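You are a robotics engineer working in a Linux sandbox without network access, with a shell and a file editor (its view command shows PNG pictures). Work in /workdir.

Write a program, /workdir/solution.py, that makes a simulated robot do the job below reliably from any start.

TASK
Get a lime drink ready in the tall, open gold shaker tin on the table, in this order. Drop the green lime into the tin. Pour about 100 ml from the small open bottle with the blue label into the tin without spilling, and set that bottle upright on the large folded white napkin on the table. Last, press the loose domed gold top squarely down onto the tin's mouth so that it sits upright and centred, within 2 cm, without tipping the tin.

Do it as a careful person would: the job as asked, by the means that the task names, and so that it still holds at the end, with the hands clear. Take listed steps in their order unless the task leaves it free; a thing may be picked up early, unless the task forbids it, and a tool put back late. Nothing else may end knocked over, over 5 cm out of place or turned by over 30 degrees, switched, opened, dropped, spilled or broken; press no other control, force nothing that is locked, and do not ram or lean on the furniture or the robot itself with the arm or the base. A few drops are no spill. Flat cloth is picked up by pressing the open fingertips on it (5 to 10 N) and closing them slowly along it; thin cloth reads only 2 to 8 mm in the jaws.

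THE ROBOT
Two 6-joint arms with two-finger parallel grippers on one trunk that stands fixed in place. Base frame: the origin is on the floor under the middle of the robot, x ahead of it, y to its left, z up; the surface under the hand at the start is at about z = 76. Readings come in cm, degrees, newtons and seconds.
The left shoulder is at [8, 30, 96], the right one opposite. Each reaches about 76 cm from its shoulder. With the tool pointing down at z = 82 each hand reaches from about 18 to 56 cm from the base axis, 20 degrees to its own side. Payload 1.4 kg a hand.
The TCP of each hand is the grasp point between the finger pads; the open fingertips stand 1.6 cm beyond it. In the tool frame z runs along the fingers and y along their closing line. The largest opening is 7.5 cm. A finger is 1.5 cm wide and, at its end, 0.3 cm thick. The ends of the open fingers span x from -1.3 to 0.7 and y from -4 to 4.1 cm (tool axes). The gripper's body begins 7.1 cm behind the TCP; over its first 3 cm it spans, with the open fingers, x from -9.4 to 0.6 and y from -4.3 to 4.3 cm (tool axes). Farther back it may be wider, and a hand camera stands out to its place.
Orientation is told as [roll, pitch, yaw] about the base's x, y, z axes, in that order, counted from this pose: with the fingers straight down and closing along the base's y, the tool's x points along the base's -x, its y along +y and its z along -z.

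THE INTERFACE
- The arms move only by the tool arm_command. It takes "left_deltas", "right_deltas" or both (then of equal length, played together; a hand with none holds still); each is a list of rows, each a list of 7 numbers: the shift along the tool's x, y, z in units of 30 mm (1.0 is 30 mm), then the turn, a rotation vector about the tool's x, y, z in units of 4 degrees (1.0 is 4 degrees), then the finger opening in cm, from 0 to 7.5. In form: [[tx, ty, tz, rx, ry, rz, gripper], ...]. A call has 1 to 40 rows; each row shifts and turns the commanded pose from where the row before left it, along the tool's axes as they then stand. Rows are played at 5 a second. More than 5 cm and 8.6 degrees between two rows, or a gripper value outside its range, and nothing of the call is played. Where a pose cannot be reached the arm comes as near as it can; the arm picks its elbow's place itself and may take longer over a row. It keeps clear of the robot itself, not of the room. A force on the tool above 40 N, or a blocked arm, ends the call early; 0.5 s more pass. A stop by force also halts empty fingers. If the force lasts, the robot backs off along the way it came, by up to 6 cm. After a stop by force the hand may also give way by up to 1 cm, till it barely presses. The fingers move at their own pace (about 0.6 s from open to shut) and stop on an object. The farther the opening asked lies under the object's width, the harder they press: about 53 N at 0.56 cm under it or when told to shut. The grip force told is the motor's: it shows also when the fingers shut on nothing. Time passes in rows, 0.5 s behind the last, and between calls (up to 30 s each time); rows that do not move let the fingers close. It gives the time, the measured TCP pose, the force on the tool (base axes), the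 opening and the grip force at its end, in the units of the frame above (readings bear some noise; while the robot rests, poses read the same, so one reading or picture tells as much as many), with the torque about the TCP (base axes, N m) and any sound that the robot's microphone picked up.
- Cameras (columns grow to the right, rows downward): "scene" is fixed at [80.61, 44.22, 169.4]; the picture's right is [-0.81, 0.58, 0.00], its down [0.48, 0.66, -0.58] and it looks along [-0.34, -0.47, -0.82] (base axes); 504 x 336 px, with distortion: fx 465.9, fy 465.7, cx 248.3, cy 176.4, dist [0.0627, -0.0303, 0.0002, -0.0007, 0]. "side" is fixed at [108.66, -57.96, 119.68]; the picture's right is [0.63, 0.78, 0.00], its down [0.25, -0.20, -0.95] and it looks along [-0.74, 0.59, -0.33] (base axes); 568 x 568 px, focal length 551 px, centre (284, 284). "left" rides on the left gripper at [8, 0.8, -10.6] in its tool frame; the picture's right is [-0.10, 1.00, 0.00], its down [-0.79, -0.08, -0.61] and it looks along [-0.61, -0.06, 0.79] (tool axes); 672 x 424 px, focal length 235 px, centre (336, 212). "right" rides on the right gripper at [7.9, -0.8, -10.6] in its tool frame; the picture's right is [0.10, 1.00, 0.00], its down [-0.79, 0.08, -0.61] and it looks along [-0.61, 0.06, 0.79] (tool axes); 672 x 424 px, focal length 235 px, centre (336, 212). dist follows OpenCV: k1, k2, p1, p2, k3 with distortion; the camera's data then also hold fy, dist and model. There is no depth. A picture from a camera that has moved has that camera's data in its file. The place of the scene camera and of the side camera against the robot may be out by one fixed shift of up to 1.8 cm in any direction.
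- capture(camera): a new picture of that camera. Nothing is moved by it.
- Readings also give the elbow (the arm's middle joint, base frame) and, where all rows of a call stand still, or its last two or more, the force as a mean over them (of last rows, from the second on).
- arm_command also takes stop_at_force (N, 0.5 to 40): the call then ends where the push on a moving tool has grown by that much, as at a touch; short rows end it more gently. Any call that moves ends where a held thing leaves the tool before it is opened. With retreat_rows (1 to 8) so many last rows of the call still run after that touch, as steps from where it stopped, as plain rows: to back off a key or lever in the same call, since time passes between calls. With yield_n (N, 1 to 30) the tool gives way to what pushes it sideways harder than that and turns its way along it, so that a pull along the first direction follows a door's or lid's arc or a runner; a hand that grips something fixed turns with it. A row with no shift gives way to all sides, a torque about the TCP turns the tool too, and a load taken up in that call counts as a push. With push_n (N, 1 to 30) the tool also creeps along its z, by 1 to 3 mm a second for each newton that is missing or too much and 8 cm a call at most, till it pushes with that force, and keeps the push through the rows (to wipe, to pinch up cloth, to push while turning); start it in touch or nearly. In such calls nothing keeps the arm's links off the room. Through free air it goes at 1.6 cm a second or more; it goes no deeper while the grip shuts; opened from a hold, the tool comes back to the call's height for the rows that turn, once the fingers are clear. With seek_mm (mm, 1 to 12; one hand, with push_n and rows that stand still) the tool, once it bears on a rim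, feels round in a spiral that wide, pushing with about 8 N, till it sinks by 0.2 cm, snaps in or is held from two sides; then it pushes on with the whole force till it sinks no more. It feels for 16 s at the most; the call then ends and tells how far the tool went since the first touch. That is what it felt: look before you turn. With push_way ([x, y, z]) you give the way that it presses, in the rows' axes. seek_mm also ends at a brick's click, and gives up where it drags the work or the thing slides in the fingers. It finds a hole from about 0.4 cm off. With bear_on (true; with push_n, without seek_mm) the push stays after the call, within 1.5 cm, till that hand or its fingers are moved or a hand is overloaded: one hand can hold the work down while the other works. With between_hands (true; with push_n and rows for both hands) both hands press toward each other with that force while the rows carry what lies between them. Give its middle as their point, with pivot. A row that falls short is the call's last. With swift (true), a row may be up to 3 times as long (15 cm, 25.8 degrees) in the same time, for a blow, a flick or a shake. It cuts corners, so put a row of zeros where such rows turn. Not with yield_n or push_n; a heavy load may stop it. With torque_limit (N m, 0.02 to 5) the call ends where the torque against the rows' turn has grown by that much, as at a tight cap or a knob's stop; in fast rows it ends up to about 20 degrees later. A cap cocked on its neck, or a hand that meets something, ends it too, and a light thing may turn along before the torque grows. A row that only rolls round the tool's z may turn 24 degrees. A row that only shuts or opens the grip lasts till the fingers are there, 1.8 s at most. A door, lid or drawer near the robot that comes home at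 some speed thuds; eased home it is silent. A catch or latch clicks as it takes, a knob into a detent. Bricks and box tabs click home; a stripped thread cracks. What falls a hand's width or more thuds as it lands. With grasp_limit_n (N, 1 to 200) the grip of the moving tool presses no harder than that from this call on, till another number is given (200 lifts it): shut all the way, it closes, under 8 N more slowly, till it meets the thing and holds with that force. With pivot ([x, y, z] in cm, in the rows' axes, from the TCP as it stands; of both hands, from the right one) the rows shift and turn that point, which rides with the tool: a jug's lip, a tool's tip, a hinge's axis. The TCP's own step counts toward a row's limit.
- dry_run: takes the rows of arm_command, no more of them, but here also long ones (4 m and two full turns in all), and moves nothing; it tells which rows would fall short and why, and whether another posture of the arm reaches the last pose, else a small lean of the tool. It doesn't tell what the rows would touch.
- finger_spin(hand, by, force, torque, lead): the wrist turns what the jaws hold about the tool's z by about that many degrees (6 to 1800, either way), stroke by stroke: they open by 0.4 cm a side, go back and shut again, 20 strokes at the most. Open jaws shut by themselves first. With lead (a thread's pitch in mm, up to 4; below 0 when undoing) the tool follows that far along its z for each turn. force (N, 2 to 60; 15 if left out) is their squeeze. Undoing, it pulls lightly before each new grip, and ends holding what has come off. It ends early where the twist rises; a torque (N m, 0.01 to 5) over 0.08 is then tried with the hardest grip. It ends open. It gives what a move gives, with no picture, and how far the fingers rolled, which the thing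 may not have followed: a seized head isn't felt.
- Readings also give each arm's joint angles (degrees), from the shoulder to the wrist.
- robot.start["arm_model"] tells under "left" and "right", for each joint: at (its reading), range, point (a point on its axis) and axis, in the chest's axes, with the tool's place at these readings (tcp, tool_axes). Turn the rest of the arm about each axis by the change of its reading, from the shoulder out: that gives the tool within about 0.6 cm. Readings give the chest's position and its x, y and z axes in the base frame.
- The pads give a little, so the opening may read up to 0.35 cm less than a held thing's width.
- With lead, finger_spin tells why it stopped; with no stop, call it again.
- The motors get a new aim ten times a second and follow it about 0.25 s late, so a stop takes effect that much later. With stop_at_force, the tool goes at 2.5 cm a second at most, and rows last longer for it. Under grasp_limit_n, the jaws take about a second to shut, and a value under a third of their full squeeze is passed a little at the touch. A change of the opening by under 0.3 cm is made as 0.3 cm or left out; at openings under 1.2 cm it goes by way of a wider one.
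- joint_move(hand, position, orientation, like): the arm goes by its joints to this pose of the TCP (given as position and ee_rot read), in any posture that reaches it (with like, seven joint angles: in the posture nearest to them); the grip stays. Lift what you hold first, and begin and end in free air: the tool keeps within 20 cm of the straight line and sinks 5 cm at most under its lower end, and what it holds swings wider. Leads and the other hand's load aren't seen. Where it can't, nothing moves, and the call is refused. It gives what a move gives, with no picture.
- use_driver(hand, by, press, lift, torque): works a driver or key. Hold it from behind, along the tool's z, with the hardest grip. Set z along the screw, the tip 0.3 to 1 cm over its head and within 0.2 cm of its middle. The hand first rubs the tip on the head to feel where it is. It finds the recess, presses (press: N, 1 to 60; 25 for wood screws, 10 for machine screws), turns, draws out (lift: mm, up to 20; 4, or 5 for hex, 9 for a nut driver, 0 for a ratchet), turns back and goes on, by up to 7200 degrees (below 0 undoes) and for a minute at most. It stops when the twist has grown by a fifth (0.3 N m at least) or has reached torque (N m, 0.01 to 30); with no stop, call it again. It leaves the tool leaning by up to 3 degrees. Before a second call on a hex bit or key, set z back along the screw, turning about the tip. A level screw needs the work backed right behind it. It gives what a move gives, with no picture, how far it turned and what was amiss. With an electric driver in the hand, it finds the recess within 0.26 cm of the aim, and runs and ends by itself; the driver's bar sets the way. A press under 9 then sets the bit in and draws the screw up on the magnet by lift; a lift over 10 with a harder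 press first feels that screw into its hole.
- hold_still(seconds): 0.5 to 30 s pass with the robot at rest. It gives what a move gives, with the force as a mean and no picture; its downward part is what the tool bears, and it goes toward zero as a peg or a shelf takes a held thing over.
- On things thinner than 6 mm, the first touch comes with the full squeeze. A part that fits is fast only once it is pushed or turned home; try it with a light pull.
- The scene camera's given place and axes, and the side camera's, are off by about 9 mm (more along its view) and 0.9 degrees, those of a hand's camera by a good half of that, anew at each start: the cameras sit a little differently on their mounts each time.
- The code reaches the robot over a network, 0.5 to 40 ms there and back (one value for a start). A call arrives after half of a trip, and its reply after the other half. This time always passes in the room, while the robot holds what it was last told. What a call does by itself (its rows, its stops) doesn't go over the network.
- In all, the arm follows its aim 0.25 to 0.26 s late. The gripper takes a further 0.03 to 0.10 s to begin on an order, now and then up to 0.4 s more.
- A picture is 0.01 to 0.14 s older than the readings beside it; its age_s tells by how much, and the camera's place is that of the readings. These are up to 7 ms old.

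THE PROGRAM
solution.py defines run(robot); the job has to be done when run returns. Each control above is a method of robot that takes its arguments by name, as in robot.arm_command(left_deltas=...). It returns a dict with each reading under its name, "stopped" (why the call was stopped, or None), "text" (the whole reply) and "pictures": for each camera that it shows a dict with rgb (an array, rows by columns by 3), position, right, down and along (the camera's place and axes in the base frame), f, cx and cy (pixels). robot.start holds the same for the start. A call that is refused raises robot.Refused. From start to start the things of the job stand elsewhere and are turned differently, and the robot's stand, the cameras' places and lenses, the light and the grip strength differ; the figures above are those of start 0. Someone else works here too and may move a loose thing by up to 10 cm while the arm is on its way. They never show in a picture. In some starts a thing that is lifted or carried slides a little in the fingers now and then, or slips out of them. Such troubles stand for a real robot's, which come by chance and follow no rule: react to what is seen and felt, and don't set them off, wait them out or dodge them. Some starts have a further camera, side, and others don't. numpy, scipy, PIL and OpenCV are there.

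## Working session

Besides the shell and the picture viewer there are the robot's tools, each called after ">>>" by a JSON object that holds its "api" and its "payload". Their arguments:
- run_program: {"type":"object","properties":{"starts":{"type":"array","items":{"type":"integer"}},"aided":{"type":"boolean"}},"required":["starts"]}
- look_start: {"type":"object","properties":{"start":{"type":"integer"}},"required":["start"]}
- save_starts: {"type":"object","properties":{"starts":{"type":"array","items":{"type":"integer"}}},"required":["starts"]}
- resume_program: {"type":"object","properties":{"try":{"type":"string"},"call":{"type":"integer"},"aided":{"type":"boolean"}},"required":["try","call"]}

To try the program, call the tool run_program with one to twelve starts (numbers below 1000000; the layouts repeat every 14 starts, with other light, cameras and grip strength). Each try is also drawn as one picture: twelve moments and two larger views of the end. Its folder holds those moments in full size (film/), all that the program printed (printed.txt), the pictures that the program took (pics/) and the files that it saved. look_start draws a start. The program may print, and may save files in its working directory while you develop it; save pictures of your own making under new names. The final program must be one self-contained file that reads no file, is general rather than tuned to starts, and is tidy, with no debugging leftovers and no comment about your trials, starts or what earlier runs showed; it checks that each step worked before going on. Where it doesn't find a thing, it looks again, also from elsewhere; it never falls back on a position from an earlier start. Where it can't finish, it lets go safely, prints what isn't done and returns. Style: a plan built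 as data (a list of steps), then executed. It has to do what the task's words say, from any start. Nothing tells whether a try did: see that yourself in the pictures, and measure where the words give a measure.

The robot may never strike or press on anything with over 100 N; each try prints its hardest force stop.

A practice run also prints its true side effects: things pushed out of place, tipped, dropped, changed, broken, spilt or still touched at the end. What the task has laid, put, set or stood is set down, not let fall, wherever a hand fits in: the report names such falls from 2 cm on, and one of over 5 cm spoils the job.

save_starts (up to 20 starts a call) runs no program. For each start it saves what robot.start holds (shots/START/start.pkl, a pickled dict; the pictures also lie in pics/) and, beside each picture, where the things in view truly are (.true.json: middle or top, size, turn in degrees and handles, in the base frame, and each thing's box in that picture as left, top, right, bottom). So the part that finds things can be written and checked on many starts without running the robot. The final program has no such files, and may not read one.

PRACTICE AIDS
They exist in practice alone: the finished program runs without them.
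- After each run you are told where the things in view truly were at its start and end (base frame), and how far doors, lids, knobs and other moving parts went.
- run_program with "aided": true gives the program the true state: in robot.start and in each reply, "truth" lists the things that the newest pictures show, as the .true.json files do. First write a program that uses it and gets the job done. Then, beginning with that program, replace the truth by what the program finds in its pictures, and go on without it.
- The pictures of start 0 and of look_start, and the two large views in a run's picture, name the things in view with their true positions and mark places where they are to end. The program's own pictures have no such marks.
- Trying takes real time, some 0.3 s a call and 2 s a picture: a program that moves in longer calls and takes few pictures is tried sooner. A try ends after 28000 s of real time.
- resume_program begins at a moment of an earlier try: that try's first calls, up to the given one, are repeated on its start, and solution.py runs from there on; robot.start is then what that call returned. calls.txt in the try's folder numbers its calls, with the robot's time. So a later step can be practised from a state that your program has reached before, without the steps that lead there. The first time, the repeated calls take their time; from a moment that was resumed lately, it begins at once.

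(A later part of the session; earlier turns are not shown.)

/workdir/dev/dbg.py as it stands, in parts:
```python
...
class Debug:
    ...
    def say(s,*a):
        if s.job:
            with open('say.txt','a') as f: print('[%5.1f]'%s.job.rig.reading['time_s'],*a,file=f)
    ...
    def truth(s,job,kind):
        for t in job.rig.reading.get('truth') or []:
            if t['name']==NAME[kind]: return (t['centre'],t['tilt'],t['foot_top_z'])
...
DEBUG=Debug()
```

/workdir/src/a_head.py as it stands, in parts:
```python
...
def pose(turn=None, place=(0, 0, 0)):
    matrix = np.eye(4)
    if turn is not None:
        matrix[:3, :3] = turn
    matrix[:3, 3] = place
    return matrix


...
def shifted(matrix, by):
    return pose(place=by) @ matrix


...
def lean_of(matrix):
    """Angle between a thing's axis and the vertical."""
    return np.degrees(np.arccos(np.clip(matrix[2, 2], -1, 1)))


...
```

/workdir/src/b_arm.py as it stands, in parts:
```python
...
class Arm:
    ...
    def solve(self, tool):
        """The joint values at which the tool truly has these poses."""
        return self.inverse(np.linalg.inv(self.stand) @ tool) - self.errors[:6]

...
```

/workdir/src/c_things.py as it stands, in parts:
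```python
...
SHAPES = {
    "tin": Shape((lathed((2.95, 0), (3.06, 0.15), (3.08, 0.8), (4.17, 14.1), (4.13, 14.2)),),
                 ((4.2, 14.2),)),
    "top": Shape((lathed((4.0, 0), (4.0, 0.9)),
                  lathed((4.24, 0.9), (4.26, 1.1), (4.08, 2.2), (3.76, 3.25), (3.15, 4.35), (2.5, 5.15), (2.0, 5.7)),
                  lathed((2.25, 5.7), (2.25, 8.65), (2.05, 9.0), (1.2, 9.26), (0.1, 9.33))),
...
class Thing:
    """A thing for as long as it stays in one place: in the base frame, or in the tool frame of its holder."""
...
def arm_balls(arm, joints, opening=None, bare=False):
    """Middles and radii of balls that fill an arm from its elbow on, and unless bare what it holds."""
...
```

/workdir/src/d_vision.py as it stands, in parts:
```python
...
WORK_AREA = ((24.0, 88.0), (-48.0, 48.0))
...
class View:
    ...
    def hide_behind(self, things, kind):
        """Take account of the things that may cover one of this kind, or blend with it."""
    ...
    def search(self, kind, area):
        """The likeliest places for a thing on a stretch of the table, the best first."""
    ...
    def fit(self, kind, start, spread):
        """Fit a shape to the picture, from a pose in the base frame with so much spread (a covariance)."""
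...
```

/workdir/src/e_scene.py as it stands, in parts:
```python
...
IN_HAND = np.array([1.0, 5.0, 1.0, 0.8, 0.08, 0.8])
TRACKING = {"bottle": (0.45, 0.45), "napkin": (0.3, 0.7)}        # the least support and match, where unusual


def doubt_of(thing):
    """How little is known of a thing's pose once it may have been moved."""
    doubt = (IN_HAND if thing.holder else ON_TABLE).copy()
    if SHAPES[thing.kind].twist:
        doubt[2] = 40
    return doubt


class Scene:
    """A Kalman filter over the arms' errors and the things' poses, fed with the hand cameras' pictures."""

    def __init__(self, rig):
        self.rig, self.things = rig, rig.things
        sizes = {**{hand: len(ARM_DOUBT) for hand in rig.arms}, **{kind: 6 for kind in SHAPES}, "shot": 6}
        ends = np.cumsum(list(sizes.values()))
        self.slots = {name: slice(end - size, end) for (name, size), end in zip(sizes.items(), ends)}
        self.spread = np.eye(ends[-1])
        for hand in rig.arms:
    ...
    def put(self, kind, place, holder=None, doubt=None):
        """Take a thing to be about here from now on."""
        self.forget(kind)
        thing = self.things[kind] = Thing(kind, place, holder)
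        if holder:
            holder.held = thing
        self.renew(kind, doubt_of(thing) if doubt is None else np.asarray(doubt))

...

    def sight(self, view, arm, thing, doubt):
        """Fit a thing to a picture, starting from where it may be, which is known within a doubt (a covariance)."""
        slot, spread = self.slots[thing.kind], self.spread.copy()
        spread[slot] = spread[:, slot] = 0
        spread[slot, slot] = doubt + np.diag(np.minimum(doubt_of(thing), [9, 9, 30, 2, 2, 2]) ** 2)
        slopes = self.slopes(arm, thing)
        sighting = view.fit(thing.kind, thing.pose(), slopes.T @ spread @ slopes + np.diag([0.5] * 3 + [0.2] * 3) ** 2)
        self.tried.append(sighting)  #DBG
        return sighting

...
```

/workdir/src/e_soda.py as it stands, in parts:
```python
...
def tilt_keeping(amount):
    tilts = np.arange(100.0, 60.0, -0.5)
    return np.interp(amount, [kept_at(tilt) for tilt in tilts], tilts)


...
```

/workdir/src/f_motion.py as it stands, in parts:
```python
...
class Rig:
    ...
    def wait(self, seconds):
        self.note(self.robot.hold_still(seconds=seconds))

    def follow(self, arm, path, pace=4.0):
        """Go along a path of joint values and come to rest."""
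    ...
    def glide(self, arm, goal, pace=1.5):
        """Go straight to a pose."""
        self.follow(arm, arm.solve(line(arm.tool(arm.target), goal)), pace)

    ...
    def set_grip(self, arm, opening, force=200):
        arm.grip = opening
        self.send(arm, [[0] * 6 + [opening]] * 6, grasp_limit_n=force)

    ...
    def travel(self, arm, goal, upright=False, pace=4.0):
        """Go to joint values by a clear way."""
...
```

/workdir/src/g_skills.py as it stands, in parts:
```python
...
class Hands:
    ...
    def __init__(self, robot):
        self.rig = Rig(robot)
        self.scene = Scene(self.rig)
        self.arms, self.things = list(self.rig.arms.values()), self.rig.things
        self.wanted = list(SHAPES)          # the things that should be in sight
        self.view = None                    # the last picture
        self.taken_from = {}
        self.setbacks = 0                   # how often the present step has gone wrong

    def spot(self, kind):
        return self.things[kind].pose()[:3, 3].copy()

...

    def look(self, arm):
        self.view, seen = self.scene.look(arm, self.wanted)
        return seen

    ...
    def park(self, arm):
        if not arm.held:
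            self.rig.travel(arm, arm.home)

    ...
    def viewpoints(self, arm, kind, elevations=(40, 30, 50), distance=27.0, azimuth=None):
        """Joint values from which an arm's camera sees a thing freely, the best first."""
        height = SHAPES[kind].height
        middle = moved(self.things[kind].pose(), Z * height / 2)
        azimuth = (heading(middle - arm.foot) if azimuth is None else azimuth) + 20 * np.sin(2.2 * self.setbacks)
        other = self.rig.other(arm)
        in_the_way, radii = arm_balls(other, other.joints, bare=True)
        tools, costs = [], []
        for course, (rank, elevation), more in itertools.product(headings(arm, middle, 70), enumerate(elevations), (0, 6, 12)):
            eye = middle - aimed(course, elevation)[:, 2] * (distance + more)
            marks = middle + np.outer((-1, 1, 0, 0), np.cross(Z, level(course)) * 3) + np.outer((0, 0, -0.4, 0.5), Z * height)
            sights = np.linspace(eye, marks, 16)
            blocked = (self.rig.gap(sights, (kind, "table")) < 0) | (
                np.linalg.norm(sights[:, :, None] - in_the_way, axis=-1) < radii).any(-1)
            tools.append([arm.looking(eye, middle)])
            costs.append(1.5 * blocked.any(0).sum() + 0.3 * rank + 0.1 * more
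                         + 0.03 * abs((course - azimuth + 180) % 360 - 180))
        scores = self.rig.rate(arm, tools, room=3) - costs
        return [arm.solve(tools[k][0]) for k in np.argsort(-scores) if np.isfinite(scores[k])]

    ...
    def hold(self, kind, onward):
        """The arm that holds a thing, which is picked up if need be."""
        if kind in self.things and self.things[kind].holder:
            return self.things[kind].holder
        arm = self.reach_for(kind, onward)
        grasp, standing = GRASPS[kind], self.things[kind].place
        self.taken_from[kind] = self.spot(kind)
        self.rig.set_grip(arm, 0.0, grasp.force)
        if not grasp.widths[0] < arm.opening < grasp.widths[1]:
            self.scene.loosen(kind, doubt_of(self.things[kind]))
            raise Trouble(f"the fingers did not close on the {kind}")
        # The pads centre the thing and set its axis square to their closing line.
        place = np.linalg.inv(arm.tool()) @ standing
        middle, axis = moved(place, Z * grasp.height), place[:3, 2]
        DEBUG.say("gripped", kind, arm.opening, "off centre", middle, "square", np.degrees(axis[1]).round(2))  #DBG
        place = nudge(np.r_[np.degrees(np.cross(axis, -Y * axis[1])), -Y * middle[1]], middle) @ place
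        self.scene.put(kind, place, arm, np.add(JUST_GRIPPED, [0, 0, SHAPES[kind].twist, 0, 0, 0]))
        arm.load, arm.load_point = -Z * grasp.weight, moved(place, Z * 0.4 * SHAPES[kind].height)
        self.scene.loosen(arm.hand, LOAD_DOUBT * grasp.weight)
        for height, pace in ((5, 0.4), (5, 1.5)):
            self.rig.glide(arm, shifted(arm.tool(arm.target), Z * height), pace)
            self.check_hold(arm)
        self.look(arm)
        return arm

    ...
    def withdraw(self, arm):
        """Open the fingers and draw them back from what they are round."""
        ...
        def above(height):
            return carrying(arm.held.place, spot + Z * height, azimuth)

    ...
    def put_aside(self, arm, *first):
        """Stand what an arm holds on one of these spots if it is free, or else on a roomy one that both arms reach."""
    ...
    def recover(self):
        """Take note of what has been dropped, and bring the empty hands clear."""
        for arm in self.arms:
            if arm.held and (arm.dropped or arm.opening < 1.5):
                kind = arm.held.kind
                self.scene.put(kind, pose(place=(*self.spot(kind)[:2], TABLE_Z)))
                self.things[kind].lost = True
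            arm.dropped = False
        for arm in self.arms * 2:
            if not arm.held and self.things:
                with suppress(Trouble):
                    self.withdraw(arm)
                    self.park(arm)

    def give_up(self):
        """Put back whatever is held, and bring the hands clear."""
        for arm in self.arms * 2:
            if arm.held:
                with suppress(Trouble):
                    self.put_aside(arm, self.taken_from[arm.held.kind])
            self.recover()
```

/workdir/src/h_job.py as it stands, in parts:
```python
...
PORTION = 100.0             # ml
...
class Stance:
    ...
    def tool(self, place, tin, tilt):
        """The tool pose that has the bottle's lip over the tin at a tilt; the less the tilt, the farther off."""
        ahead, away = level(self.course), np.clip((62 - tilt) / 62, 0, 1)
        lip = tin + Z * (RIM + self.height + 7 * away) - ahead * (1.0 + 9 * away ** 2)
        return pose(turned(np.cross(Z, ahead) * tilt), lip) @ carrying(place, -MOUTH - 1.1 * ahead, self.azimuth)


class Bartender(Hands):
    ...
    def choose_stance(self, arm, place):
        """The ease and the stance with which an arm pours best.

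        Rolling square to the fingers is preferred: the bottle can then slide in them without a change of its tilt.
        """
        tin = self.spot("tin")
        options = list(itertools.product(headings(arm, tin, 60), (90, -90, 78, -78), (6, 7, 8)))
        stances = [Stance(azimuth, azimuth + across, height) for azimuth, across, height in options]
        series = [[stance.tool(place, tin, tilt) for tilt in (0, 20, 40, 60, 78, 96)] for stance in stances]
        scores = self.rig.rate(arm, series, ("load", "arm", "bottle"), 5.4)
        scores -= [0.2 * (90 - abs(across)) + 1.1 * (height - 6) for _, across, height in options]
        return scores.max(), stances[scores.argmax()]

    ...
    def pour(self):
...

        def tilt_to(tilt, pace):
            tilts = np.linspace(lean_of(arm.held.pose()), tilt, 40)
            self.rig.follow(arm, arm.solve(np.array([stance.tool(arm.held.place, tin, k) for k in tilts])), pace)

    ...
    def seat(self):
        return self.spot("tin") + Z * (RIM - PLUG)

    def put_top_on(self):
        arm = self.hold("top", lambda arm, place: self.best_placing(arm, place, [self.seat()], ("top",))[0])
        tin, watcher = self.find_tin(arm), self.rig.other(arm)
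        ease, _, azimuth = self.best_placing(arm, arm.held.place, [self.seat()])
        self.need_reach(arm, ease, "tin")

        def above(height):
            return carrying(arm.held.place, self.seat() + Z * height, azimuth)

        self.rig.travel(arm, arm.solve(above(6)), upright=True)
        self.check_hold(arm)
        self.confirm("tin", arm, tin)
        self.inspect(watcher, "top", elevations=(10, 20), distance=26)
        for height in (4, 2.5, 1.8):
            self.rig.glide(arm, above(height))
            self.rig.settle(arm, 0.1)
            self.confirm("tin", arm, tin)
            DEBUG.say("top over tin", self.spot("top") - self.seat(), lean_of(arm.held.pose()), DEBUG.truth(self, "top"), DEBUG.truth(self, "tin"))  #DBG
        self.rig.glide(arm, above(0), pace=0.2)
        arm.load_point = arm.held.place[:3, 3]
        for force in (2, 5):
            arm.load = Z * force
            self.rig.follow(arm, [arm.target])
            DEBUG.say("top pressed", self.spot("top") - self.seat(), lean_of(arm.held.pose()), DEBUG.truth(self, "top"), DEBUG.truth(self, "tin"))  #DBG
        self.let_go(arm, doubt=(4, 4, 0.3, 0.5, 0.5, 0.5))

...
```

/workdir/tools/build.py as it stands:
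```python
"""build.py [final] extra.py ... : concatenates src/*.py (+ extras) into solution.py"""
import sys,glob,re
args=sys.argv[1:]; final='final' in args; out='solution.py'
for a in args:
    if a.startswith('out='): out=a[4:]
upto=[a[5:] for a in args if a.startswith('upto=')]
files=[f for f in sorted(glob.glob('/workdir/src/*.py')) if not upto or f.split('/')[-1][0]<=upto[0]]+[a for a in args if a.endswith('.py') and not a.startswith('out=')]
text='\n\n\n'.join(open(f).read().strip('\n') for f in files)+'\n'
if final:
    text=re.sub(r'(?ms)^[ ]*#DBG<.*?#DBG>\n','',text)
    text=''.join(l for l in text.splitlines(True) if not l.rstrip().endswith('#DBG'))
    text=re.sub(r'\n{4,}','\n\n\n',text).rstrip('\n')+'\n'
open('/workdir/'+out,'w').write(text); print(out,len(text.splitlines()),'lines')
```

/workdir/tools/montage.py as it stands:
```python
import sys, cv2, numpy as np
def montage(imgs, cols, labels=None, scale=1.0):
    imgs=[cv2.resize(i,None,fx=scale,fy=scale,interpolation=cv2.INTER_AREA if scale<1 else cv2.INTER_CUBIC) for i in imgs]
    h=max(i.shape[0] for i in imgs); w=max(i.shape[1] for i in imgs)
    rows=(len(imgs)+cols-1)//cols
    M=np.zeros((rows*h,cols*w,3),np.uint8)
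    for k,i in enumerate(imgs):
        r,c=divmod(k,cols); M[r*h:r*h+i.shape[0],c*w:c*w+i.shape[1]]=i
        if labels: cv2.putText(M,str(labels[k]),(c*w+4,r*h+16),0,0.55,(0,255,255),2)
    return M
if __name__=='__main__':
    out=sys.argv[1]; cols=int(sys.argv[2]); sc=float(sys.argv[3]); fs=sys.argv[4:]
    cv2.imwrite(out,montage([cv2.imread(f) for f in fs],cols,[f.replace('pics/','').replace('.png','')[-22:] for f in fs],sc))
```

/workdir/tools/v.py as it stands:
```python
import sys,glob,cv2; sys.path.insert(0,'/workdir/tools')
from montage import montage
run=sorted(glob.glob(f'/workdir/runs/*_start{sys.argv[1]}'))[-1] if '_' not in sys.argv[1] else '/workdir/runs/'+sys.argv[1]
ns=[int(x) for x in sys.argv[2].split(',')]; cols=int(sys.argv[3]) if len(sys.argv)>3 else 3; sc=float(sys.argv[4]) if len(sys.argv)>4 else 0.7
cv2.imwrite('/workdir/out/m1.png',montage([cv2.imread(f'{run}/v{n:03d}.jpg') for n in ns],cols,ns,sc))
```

View /workdir/out/m1.png

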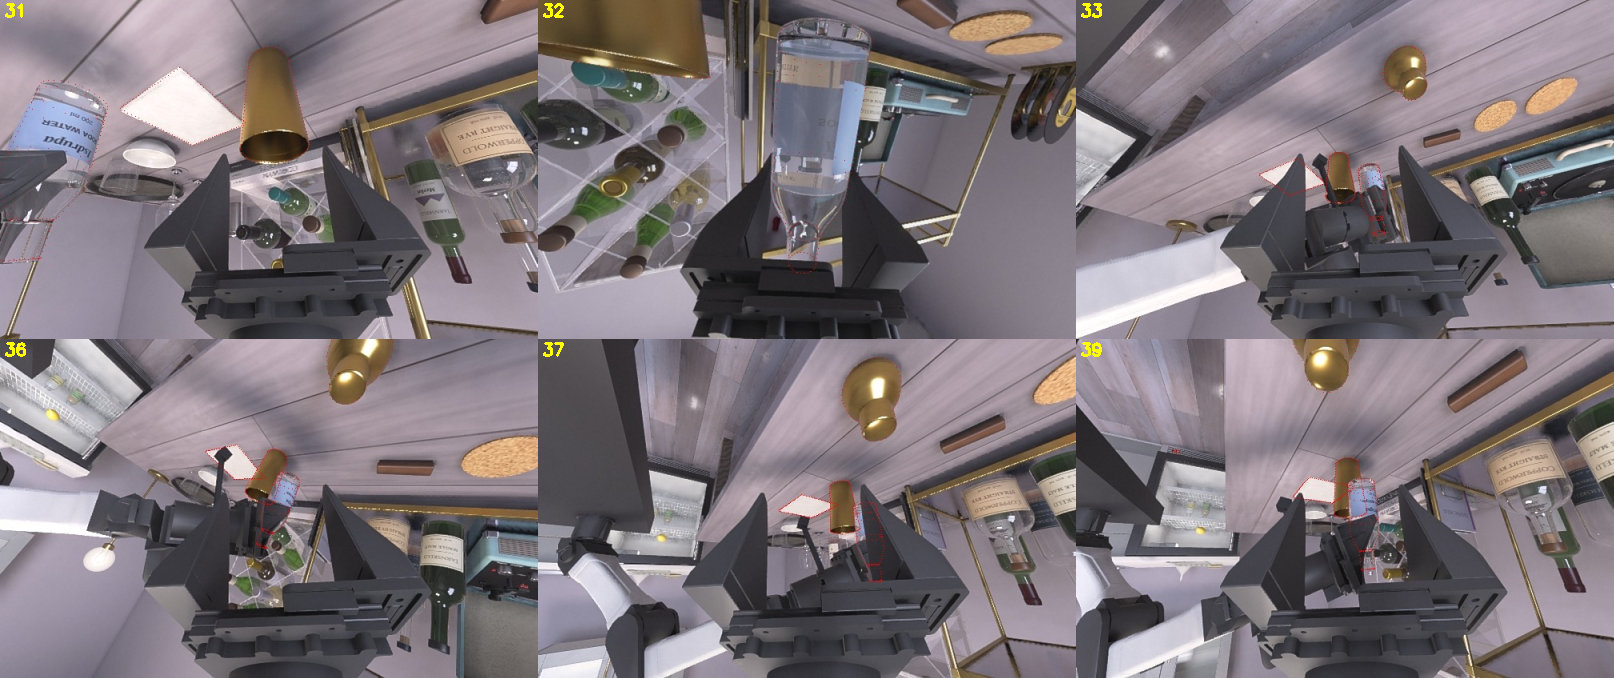

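```bash
cd /workdir && cat runs/017_start1/say.txt | cut -c1-200 | sed -n 1,200p
```

```text
[  8.2]     found tin [44.4 -7.6 76. ] 0.82
[  8.2]     found top [50.8 21.2 76. ] 1.0
[  8.2]     found lime [35.6 15.6 76. ] 0.99
[  8.2] look 1 l tin[-0.8 -1.4 -0. ] top[ 0.2 -1.1  0.1] lim[-0.3 -0.8 -0. ] | tin 0.17/0.19 tin 0.52/0.52 top 0.20/0.20 nap 0.41/0.80 nap 0.34/0.47 nap 0.30/0.42
[  8.2]     found napkin [68.4 -4.4 76. ] 0.78
[  8.2]     found bottle [ 32.4 -25.2  76. ] 0.92
[  8.2] look 2 r tin[ 0.3 -0.  -0. ] top[0.1 0.3 0.1] lim[-0.1 -0.1 -0. ] nap[ 0.4  0.2 -0.1] bot[ 0.4 -0.4 -0. ] | nap 0.15/0.47 nap 0.36/0.37
[ 13.2] look 3 l tin[ 0.1 -0.2  0. ] top[-0.1  0.1  0.1] nap[ 0.2  0.1 -0.1] | 
[ 18.3] look 4 r tin[ 0.1 -0.1  0. ] top[0.1 0.2 0.1] lim[-0.1 -0.  -0. ] nap[ 0.2  0.  -0.1] | 
[ 23.2] look 5 l tin[ 0.1 -0.1  0. ] top[0.1 0.2 0.1] nap[ 0.2  0.  -0.1] | bot 0.37/0.53 bot 0.41/0.56 bot 0.38/0.54 bot 0.40/0.56
[ 28.3] look 6 r tin[-0.1  0.   0. ] top[-0.   0.3  0.1] lim[-0.2  0.1 -0. ] nap[-0.   0.1 -0.1] | 
[ 35.5] look 7 l top[0.2 0.2 0.1] lim[ 0.1  0.1 -0. ] nap[ 0.2 -0.  -0.1] | tin 0.15/0.56
[ 35.5] grasp lime left -99 70 [0.09 0.54 0.84]
[ 39.2] look 8 l top[0.2 0.2 0.1] lim[ 0.1  0.1 -0. ] nap[ 0.2 -0.1 -0.1] | 
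[ 41.6] look 9 l top[0.2 0.2 0.1] lim[ 0.1  0.2 -0. ] nap[ 0.2 -0.1 -0.1] | lim 0.74/0.74
[ 43.9] look 10 l lim[ 0.1  0.2 -0. ] nap[ 0.3 -0.1 -0.1] | top 0.32/0.94 top 0.32/0.94 top 0.11/0.31 lim 0.69/0.69 lim 0.70/0.70
[ 45.8] look 11 l lim[ 0.2  0.2 -0. ] nap[ 0.3 -0.1 -0.1] | lim 0.71/0.71
[ 48.5] look 12 l lim[ 0.2  0.2 -0. ] nap[ 0.3 -0.1 -0.1] | bot 0.05/0.09
[ 53.1] gripped lime 4.48 off centre [-0.08  0.15 -0.1 ] square -0.26
[ 59.8] look 13 l tin[ 0.1 -0.1  0. ] nap[ 0.3 -0.1 -0.1] lim[0.2 0.4 0.3]/1:1 | top 0.14/0.43 lim 0.50/0.75
[ 62.6] look 14 r tin[ 0.2 -0.1  0. ] top[0.2 0.1 0.1] nap[ 0.3 -0.2 -0.1] lim[0.2 0.2 0.1]/2:1 | 
[ 71.3] look 15 l lim[ 0.3 -0.1  0.3]/48:46 | tin 0.28/0.88 nap 0.26/0.84 nap 0.23/0.77 bot 0.27/0.70 bot 0.29/0.67
[ 71.3] look 16 r tin[ 0.1 -0.1 -0. ] top[0.2 0.1 0.1] nap[ 0.3 -0.2 -0.1] bot[-0.  -0.3  0. ] | 
[ 75.5] look 17 l tin[ 0.1 -0.1 -0. ] bot[ 0.  -0.3  0. ] | lim 0.23/0.40 nap 0.29/0.97 nap 0.40/0.66 nap 0.07/0.12 nap 0.29/0.97
[ 75.5] look 18 r tin[ 0.1 -0.1 -0. ] nap[ 0.3 -0.1 -0.1] bot[-0.  -0.3  0. ] | 
[ 75.5] !! ['heard: thud']
[ 85.8] look 19 l tin[ 0.1  0.  -0. ] top[0.2 0.1 0.1] nap[ 0.3 -0.1 -0.1] | 
[ 85.8] look 20 r tin[ 0.1  0.  -0. ] top[0.2 0.1 0.1] nap[ 0.3 -0.2 -0.1] bot[-0.  -0.2  0. ] | 
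[ 90.3]     moved napkin 17.8 4.4
[ 90.3] look 21 r tin[ 0.3 -0.  -0. ] nap[ 0.6 -0.6 -0.1] bot[ 0.1 -0.3  0. ] | 
[ 93.0] look 22 r tin[ 0.3 -0.  -0. ] top[0.3 0.1 0.1] nap[ 0.7 -0.6 -0.1] bot[ 0.2 -0.3  0. ] | 
[ 95.7] look 23 r tin[ 0.3  0.  -0. ] bot[ 0.2 -0.3  0. ] | nap 0.31/0.69 nap 0.31/0.72 nap 0.09/0.30 nap 0.13/0.30 bot 0.73/0.73
[ 95.7] LEVEL 170.5755220202295 1.0743448936873865 [(np.float64(171.0), np.float64(1.03)), (np.float64(171.0), np.float64(1.12)), (np.float64(171.0), np.float64(1.07))]
[ 98.3] look 24 r nap[ 0.5 -0.4 -0.1] bot[ 0.1 -0.2  0. ] | tin 0.30/0.83 tin 0.29/0.81 tin 0.31/0.53 tin 0.30/0.62 top 0.36/0.69 top 0.36/0.69
[ 98.3] grasp bottle right 61 20 [-0.2  -0.37  0.91]
[104.7] look 25 r nap[ 0.6 -0.4 -0.1] | 
[104.7] look 26 l tin[ 0.3  0.1 -0. ] top[0.3 0.2 0.1] nap[ 0.6 -0.2 -0.1] | 
[109.8]     moved bottle 18.3 0.9
[109.8] look 27 l bot[ 0.5 -1.4  0. ] | nap 0.06/0.09 bot 0.57/0.57 bot 0.56/0.56 bot 0.56/0.56
[116.2]     moved bottle 36.5 0.3
[116.2] look 28 r nap[ 0.5 -0.2 -0.1] bot[0.8 1.2 0. ] | 
[116.2] TROUBLE pour 100 ml into the tin the bottle is no longer where it was
[127.8]     moved bottle 15.6 0.1
[127.8] look 29 r nap[ 0.5 -0.2 -0.1] bot[ 0.2 -0.1  0. ] | 
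[127.8] grasp bottle right 62 20 [-0.2  -0.37  0.91]
[133.8] look 30 r nap[ 0.6 -0.2 -0.1] | 
[133.8] look 31 l tin[ 0.3  0.1 -0. ] top[0.3 0.2 0.1] nap[ 0.5 -0.1 -0.1] | 
[139.3] look 32 l nap[ 0.5 -0.1 -0.1] bot[ 0.1 -0.3  0. ] | tin 0.28/0.80 tin 0.28/0.80 tin 0.29/0.81 bot 0.60/0.60 bot 0.56/0.56 bot 0.59/0.59 bot 0.61/0.61
[146.1] look 33 r nap[ 0.5 -0.1 -0.1] bot[ 0.  -0.3  0. ] | 
[148.1] look 34 r nap[ 0.5 -0.1 -0.1] bot[ 0.  -0.3  0. ] | bot 0.59/0.74
[149.8] look 35 r nap[ 0.5 -0.1 -0.1] bot[-0.  -0.4  0. ] | 
[152.6] look 36 r nap[ 0.5 -0.1 -0.1] bot[-0.1 -0.4  0. ] | bot 0.65/0.67 bot 0.35/0.35 bot 0.64/0.67
[155.2] gripped bottle 5.24 off centre [ 0.05  0.09 -0.07] square -0.22
[162.1] look 37 r nap[ 0.5 -0.1 -0.1] | 
[165.6] look 38 l tin[ 0.2  0.1 -0. ] nap[ 0.5 -0.1 -0.1] | top 0.35/0.90 top 0.35/0.90 top 0.06/0.17
[168.9] stance Stance(azimuth=np.float64(93.8070873038427), course=np.float64(183.8070873038427), height=7) 33.80708730384271
[176.2] look 39 r  | tin 0.29/0.76 tin 0.29/0.59
[176.2] look 40 l tin[ 0.2  0.1 -0. ] top[0.3 0.2 0.1] nap[ 0.5 -0.1 -0.1] | 
[180.7] look 41 r tin[ 0.3  0.1 -0. ] top[0.4 0.2 0.1] | 
[180.7] look 42 l tin[ 0.3  0.1 -0. ] top[0.4 0.2 0.1] nap[ 0.5 -0.1 -0.1] | 
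[200.2] TILT 90.0467750461026 91.04591088261733 109.36511891330613 ([52.6, -3.8, 99.0], 91, [95.1, 102.9])
[209.6] look 43 r  | tin 0.25/0.81 tin 0.27/0.82
[212.8] look 44 r  | 
[212.8] REST 109.36511891330613 None -0.0009276947872432828
[218.1] look 45 r  | 
[218.1] look 46 l tin[ 0.3  0.1 -0. ] top[0.4 0.2 0.1] nap[ 0.5 -0.1 -0.1] | 
[222.6] look 47 r  | nap 0.28/0.93 nap 0.13/0.31 nap 0.26/0.84 nap 0.26/0.84
[222.6] look 48 l tin[ 0.3  0.1 -0. ] top[0.4 0.2 0.1] nap[ 0.5 -0.1 -0.1] | 
[227.4] let go bottle [64.2  -7.7  77.01] 0.3 ([63.9, -7.5, 84.8], 1, [76.6, 92.9])
[239.9] look 49 r top[0.4 0.2 0.1] nap[ 0.4 -0.1 -0.1] bot[ 0.2 -0.3  0.3] | 
[239.9] look 50 r top[0.3 0.2 0.1] nap[ 0.4 -0.1 -0.1] bot[ 0.2 -0.3  0.3] | 
[247.0] look 51 l tin[ 0.2  0.1 -0. ] top[0.3 0.2 0.1] nap[ 0.4 -0.1 -0.1] | bot 0.43/0.61
[247.0] grasp top left -9 60 [-0.67  0.11  0.73]
[250.8] look 52 l tin[ 0.2  0.  -0. ] top[0.3 0.2 0.1] nap[ 0.4 -0.1 -0.1] | 
[253.1] look 53 l tin[ 0.2  0.  -0. ] top[0.3 0.2 0.1] nap[ 0.4 -0.1 -0.1] bot[ 0.4 -0.2  0.1] | bot 0.51/0.64
[255.6] look 54 l top[0.3 0.2 0.1] nap[ 0.4 -0.1 -0.1] bot[ 0.4 -0.2  0.1] | tin 0.34/0.94 tin 0.34/0.94 tin 0.26/0.76 tin 0.20/0.54 bot 0.46/0.69 bot 0.43/0.59
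[257.9] look 55 l top[0.2 0.2 0.1] nap[ 0.4 -0.1 -0.1] bot[ 0.4 -0.2  0.1] | 
[260.7] look 56 l top[0.2 0.3 0.1] nap[ 0.4 -0.1 -0.1] bot[ 0.4 -0.2  0.1] | 
[263.4] gripped top 4.48 off centre [0.12 0.04 0.02] square 0.04
[268.1] !! ['stopped in row 8 (left hand): the held thing left the tool; the commanded pose is now the measured one']
[270.6] TROUBLE press the top onto the tin stopped in row 8 (left hand): the held thing left the tool; the commanded pose is now the measured one
[277.4]     found top [54.8 24.4 76. ] 0.83
[277.4] look 57 l tin[ 0.2  0.  -0. ] nap[ 0.4 -0.1 -0.1] top[0.4 0.2 0.1] | top 0.21/0.21 top 0.10/0.10
[281.9] look 58 l nap[ 0.4 -0.1 -0.1] bot[ 0.4 -0.2  0.1] top[0.3 0.2 0.1] | bot 0.75/0.75
[281.9] grasp top left -6 60 [-0.68  0.07  0.73]
[286.2] look 59 l nap[ 0.4 -0.1 -0.1] bot[ 0.4 -0.1  0.1] top[0.3 0.2 0.1] | bot 0.65/0.65 bot 0.48/0.48
[288.9] look 60 l nap[ 0.4 -0.1 -0.1] bot[ 0.4 -0.1  0.1] top[0.3 0.2 0.1] | 
[290.9] look 61 l nap[ 0.4 -0.1 -0.1] bot[ 0.4 -0.1  0.1] top[0.3 0.3 0.1] | 
[292.9] look 62 l nap[ 0.4 -0.1 -0.1] bot[ 0.3 -0.1  0.1] top[0.3 0.3 0.1] | 
[295.7] look 63 l nap[ 0.4 -0.1 -0.1] bot[ 0.3 -0.1  0.1] top[0.3 0.4 0.1] | 
[297.9] gripped top 4.48 off centre [0.26 0.05 0.08] square 0.08
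[304.9] look 64 l nap[ 0.4 -0.1 -0.1] bot[ 0.4 -0.1  0.1] top[0.3 0.3 0. ]/1:1 | 
[308.2] look 65 r tin[ 0.2  0.  -0. ] nap[ 0.4 -0.1 -0.1] bot[ 0.4 -0.1  0.1] | top 0.35/0.59 bot 0.59/0.59 bot 0.49/0.49 bot 0.54/0.54
[316.8] look 66 l nap[ 0.4 -0.1 -0.1] bot[ 0.3 -0.1  0.1] top[0.1 0.1 0.1]/1:0 | tin 0.07/0.26 bot 0.46/0.53 bot 0.34/0.45 bot 0.49/0.56
[316.8] look 67 r tin[ 0.2 -0.  -0. ] nap[ 0.4 -0.1 -0.1] | 
[321.4] look 68 r top[0.2 0.1 0.1]/0:0 | tin 0.27/0.75 top 0.62/0.67 nap 0.20/0.54 nap 0.11/0.24 bot 0.43/0.61 bot 0.38/0.53 bot 0.33/0.64
[325.9] look 69 l nap[ 0.4 -0.1 -0.1] bot[ 0.3 -0.1  0.1] top[0.2 0.  0.2]/0:0 | tin 0.09/0.31 bot 0.63/0.64 bot 0.41/0.54 bot 0.53/0.53 bot 0.55/0.55
[325.9] look 70 r  | top 0.42/0.59 nap 0.19/0.50 bot 0.39/0.56 bot 0.33/0.47 bot 0.32/0.62
[329.4] look 71 r tin[ 0.2  0.  -0. ] nap[ 0.4 -0.1 -0.1] | top 0.49/0.58 bot 0.45/0.45 bot 0.39/0.39
[334.3] top over tin [0.05 0.01 4.  ] 0.12974786372553712 ([43.4, -4.9, 97.8], 0, [93.1, 102.4]) ([43.4, -4.9, 83.1], 0, [76.0, 90.2])
[336.8] look 72 l nap[ 0.4 -0.1 -0.1] bot[ 0.3 -0.1  0.1] top[0.2 0.1 0.1]/0:0 | tin 0.08/0.21 bot 0.67/0.67 bot 0.32/0.39 bot 0.59/0.59 bot 0.63/0.63
[336.8] look 73 r tin[ 0.2 -0.  -0. ] nap[ 0.4 -0.1 -0.1] | 
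[336.8] top over tin [-0.04 -0.02  2.47] 0.20694854638011478 ([43.3, -5.0, 96.3], 0, [91.6, 100.9]) ([43.4, -4.9, 83.1], 0, [76.0, 90.2])
[339.1] look 74 l nap[ 0.4 -0.1 -0.1] bot[ 0.3 -0.1  0.1] top[0.1 0.1 0.2]/0:0 | bot 0.65/0.65 bot 0.36/0.43 bot 0.63/0.63
[339.1] look 75 r tin[ 0.2 -0.  -0. ] nap[ 0.4 -0.1 -0.1] | 
[339.1] top over tin [-0.03 -0.02  1.83] 0.18240115774756474 ([43.4, -5.0, 95.6], 0, [91.0, 100.3]) ([43.4, -4.9, 83.1], 0, [76.0, 90.2])
[345.0] top pressed [ 0.12 -0.2   0.84] 1.159813359952706 ([43.5, -5.1, 94.8], 1, [90.0, 99.5]) ([43.4, -4.9, 83.1], 0, [76.0, 90.2])
[346.3] top pressed [ 0.08 -0.32  0.71] 1.160883906125835 ([43.5, -5.2, 94.8], 1, [90.0, 99.5]) ([43.4, -4.9, 83.1], 0, [76.0, 90.2])
[348.4] let go top [43.76 -5.02 90.19] 1.3 ([43.4, -5.1, 94.8], 1, [90.0, 99.5])
[361.4] look 76 r nap[ 0.4 -0.1 -0.1] bot[ 0.3 -0.1  0.1] | tin 0.32/0.97 tin 0.32/0.97 tin 0.31/0.94 tin 0.14/0.47 top 0.33/0.62 bot 0.51/0.51 bot 0.47/0.47
[364.2] look 77 r  | tin 0.30/1.00 tin 0.30/1.00 tin 0.20/0.54 top 0.34/0.62 nap 0.30/0.97 nap 0.29/0.94 nap 0.19/0.53 nap 0.20/0.74 bot 0.44/0.53 bot 0.42/0.49 bot 0.39/0.42
[371.9] look 78 l nap[ 0.4 -0.1 -0.1] top[ 0.3 -0.   0.1] | tin 0.30/1.00 tin 0.29/1.00 tin 0.20/0.56 tin 0.13/0.43 bot 0.23/0.47
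[371.9] SEATED [ 0.12  0.01 -0.01] 0.5406332703157319 ([43.4, -4.9, 93.8], 0, [89.2, 98.4]) ([43.4, -4.8, 83.1], 0, [76.0, 90.2])
```

```bash
cd /workdir && python3 tools/v.py 1 25,27,28,33,70,76 3 0.8; grep -E "TROUBLE|LEVEL|TILT|REST|SEATED|gripped|grasp|stance|moved|let go|top pressed|!!|LAG" runs/017_start2/say.txt | cut -c1-220
```

```text
[ 33.5] grasp lime left -10 80 [-0.39  0.07  0.92]
[ 50.7] gripped lime 4.98 off centre [ 0.18 -0.09 -0.04] square -0.31
[ 72.0] !! ['heard: thud']
[ 91.4] LEVEL 167.51129108573434 0.8704447071448865 [(np.float64(170.0), np.float64(0.9)), (np.float64(168.0), np.float64(1.19)), (np.float64(168.0), np.float64(0.74))]
[ 93.5] grasp bottle right 61 20 [-0.47 -0.87  0.12]
[100.1]     moved napkin 22.9 2.1
[110.0] gripped bottle 5.17 off centre [ 0.06  0.04 -0.09] square -0.17
[120.0]     moved napkin 57.0 3.5
[123.0] stance Stance(azimuth=np.float64(42.59464769925439), course=np.float64(132.59464769925438), height=8) 32.59464769925439
[152.3] TILT 90.37110840323751 90.97781948851886 105.67146189647409 ([49.0, -13.1, 99.9], 90, [96.1, 103.8])
[164.2] REST 105.67146189647409 None 0.09096065401867652
[190.9] let go bottle [ 61.35 -15.84  76.71] 0.2 ([61.3, -15.9, 84.8], 1, [76.6, 92.9])
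[208.5] grasp top left -12 50 [-0.78  0.17  0.6 ]
[224.9] gripped top 4.47 off centre [ 0.08 -0.06  0.08] square 0.1
[281.4] top pressed [ 0.01  0.2  -0.09] 0.2979328351074941 ([42.7, -6.2, 93.8], 1, [89.2, 98.5]) ([42.9, -6.3, 83.1], 0, [76.0, 90.2])
[282.6] top pressed [-0.03  0.25 -0.16] 0.3783705849857836 ([42.7, -6.3, 93.8], 1, [89.1, 98.5]) ([42.8, -6.3, 83.1], 1, [76.0, 90.3])
[284.6] let go top [43.15 -6.15 89.28] 0.3 ([42.8, -6.3, 93.9], 1, [89.2, 98.6])
[304.5] SEATED [ 0.13 -0.   -0.11] 0.5148745418174405 ([42.8, -6.3, 93.8], 0, [89.2, 98.4]) ([42.9, -6.3, 83.1], 0, [76.0, 90.2])
```

View /workdir/out/m1.png

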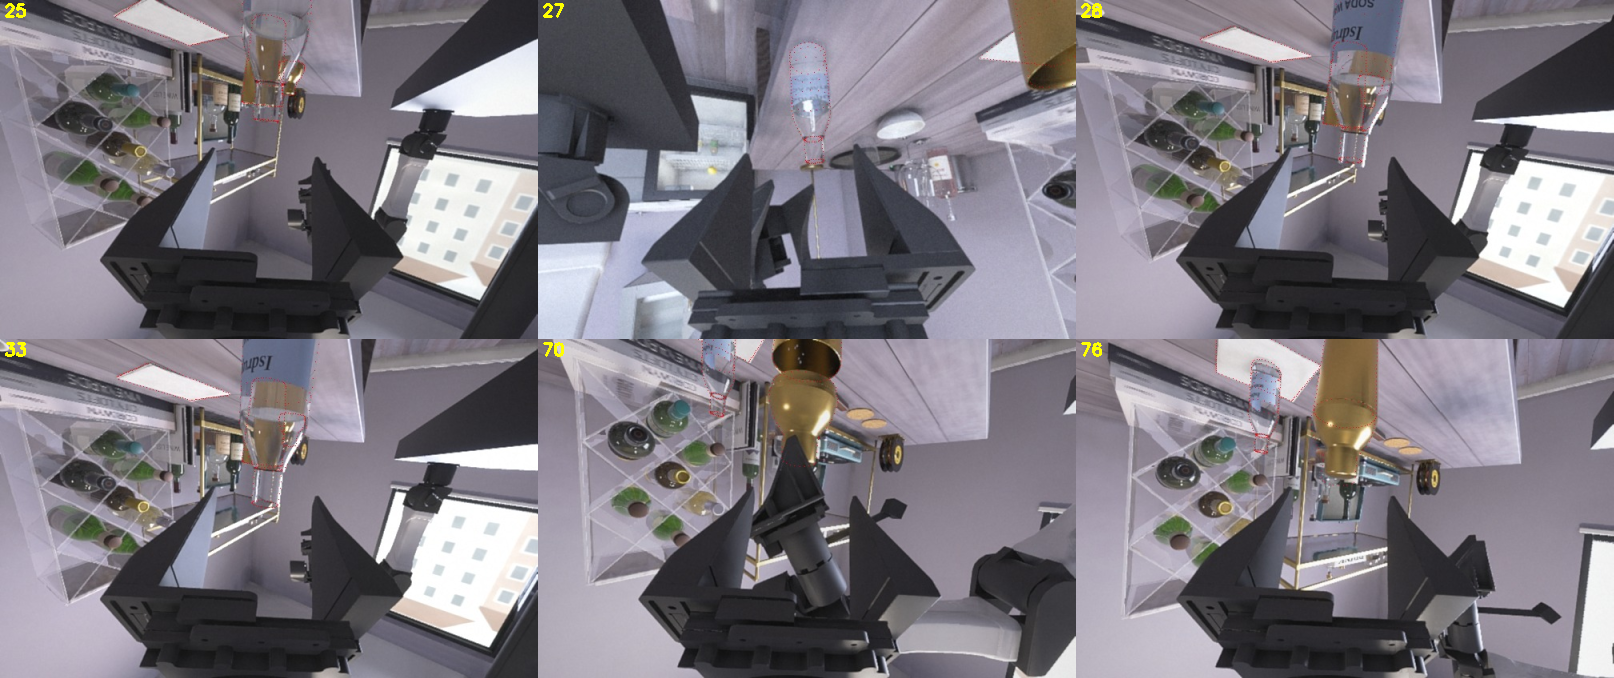

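```bash
cd /workdir && grep -B3 REST runs/017_start2/say.txt | cut -c1-150; python3 - <<'E'
import cv2,numpy as np,glob,re
ims=[]
for s in (1,2):
    t=open(f'/workdir/runs/017_start{s}/say.txt').read().split('REST')[0]
    n=[int(x) for x in re.findall(r'look (\d+)',t)][-2:]
    for k in n: ims.append(cv2.resize(cv2.imread(f'/workdir/runs/017_start{s}/v{k:03d}.jpg')[:300,230:450],None,fx=1.8,fy=1.8))
cv2.imwrite('/workdir/out/m1.png',np.hstack(ims))
E
```

```text
[152.3] TILT 90.37110840323751 90.97781948851886 105.67146189647409 ([49.0, -13.1, 99.9], 90, [96.1, 103.8])
[161.1] look 36 r  | tin 0.15/0.58 tin 0.13/0.31
[164.2] look 37 r  | tin 0.14/0.26 top 0.15/0.33
[164.2] REST 105.67146189647409 None 0.09096065401867652
```

View /workdir/out/m1.png

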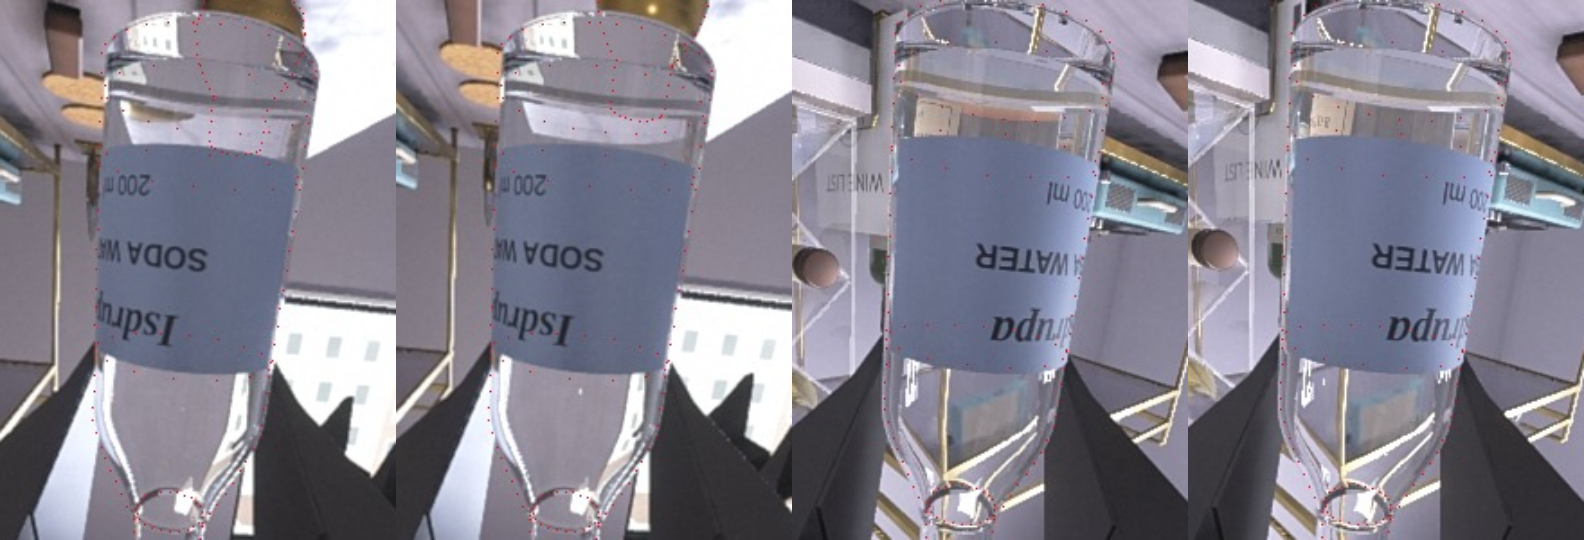

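```bash
cd /workdir && python3 - <<'E'
import re
def sub(f,a,b):
    s=open(f).read(); assert s.count(a)==1,(f,a,s.count(a)); open(f,'w').write(s.replace(a,b))
f='src/e_scene.py'
sub(f,'''TRACKING = {"bottle": (0.45, 0.45), "napkin": (0.3, 0.7)}        # the least support and match, where unusual
''','''# Pairs of the least support and match that will do for a thing where it was, and for one found elsewhere.
TRACKED = {"bottle": [(0.45, 0.45)], "napkin": [(0.3, 0.7)], "other": [(0.4, 0.6), (0.25, 0.8)]}
FOUND = {"bottle": [(0.65, 0.65)], "other": [(0.65, 0.65), (0.45, 0.88)]}
''')
sub(f,'''class Scene:
''','''def meets(sighting, demands):
    return sighting is not None and any(sighting.support > support and sighting.match > match
                                        for support, match in demands.get(sighting.kind, demands["other"]))


class Scene:
''')
s=open(f).read()
a=s.index('    def sight(self'); b=s.index('    def look(self')
s=s[:a]+'''    def sight(self, view, arm, thing, doubt, loose=1.0):
        """Fit a thing to a picture, starting from where it may be: within a doubt (a covariance), and loosely so."""
        slot, spread = self.slots[thing.kind], self.spread.copy()
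        spread[slot] = spread[:, slot] = 0
        spread[slot, slot] = doubt + np.diag(loose * np.minimum(doubt_of(thing), [9, 9, 30, 2, 2, 2])) ** 2
        slopes = self.slopes(arm, thing)
        sighting = view.fit(thing.kind, thing.pose(), slopes.T @ spread @ slopes + np.diag([0.5] * 3 + [0.2] * 3) ** 2)
        self.tried.append(sighting)  #DBG
        return sighting

    def track(self, view, arm, thing):
        """A sighting of a thing about where it was, if the picture bears that out.

        Glass fits fairly well in many places, so it has to fit clearly better to count as having shifted.
        """
        slot = self.slots[thing.kind]
        sighting = self.sight(view, arm, thing, self.spread[slot, slot])
        if SHAPES[thing.kind].rings:
            unmoved = self.sight(view, arm, thing, self.spread[slot, slot], loose=0)
            if unmoved and (not sighting or unmoved.support > sighting.support - 0.1):
                sighting = unmoved
        return sighting if meets(sighting, TRACKED) else None

    def find(self, view, arm, kind):
        """Look for a thing where it was, and if it is not there, all around."""
        view.hide_behind(self.things.values(), kind)
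        known = self.things.get(kind)
        if known and known.holder:
            return None if SHAPES[kind].rings else self.track(view, arm, known)
        tracked, area = None, WORK_AREA
        if known and not known.lost:
            tracked, area = self.track(view, arm, known), [(middle - 12, middle + 12) for middle in known.place[:2, 3]]
            if tracked and tracked.match > 0.7:
                return tracked
        sighting, least = tracked, tracked.support + 0.1 if tracked else 0
        for place in view.search(kind, area) + ([known.place] if known and known.lost else []):
            other = self.sight(view, arm, Thing(kind, place), 0)
            if meets(other, FOUND) and other.support > least:
                sighting, found, least = other, place, other.support
        if sighting is not tracked and (not known or known.lost or np.linalg.norm((found - known.place)[:3, 3]) > 3):
            DEBUG.say("    found", kind, found[:3, 3], round(sighting.support, 2))  #DBG
            self.put(kind, found)
        return sighting

'''+s[b:]
open(f,'w').write(s)
f='src/g_skills.py'
sub(f,"in_the_way, radii = arm_balls(other, other.joints, bare=True)","in_the_way, radii = arm_balls(other, other.joints, bare=other.held is self.things[kind])")
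sub(f,'''        self.taken_from = {}
''','''        self.taken_from = {}                # for each thing that was picked up: its spot, and the arm's joint values over it
''')
sub(f,'''        self.taken_from[kind] = self.spot(kind)
''','''        self.taken_from[kind] = self.spot(kind), arm.solve(shifted(arm.tool(), Z * 10))
''')
sub(f,'''        """Take note of what has been dropped, and bring the empty hands clear."""''','''        """Take note of what has been dropped, and bring the hands back out of the way."""''')
sub(f,'''        for arm in self.arms * 2:
            if not arm.held and self.things:
                with suppress(Trouble):
                    self.withdraw(arm)
                    self.park(arm)
''','''        for arm in self.arms * 2:
            with suppress(Trouble):
                if arm.held:
                    self.rig.travel(arm, self.taken_from[arm.held.kind][1], upright=True, pace=2.5)
                elif self.things:
                    self.withdraw(arm)
                    self.park(arm)
''')
sub(f,"self.put_aside(arm, self.taken_from[arm.held.kind])","self.put_aside(arm, self.taken_from[arm.held.kind][0])")
f='src/h_job.py'
sub(f,'''        def tilt_to(tilt, pace):
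            tilts = np.linspace(lean_of(arm.held.pose()), tilt, 40)
''','''        def tilt_to(tilt, pace):
            tilts = np.linspace(lean_of(arm.tool(arm.target) @ arm.held.place), tilt, 40)
''')
sub(f,'''            tin = self.spot("tin")
            tilt_to(tilt_keeping(self.full - PORTION - self.shortfall), pace=0.55)
            self.rig.wait(6)
''','''            tin, goal = self.spot("tin"), tilt_keeping(self.full - PORTION - self.shortfall)
            told = goal - 3
            for share in (0.6, 1.0, 0.0):       # the last degrees go by what the arm reads
                tilt_to(told, pace=0.55)
                self.rig.wait(2)
                DEBUG.say("  tilt", round(told, 2), round(lean_of(arm.held.pose()), 2))  #DBG
                told += share * np.clip(goal - lean_of(arm.held.pose()), 0, 4)
            self.rig.wait(3)
''')
sub(f,'''        self.rig.glide(arm, above(0), pace=0.2)
        arm.load_point = arm.held.place[:3, 3]
        for force in (2, 5):
            arm.load = Z * force
            self.rig.follow(arm, [arm.target])
''','''        self.rig.glide(arm, above(0.2), pace=0.2)
        self.rig.set_grip(arm, arm.opening + 0.7)       # so that the top can find its way into the mouth
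        DEBUG.say("top loose", self.spot("top") - self.seat(), DEBUG.truth(self, "top"))  #DBG
        self.rig.glide(arm, above(0))
        self.rig.set_grip(arm, 0.0)
        arm.load_point = arm.held.place[:3, 3]
        for force in (3, 6):
            arm.load = Z * force
            self.rig.follow(arm, [arm.target])
''')
E
python3 tools/build.py dev/dbg.py
```

```text
solution.py 1717 lines
```

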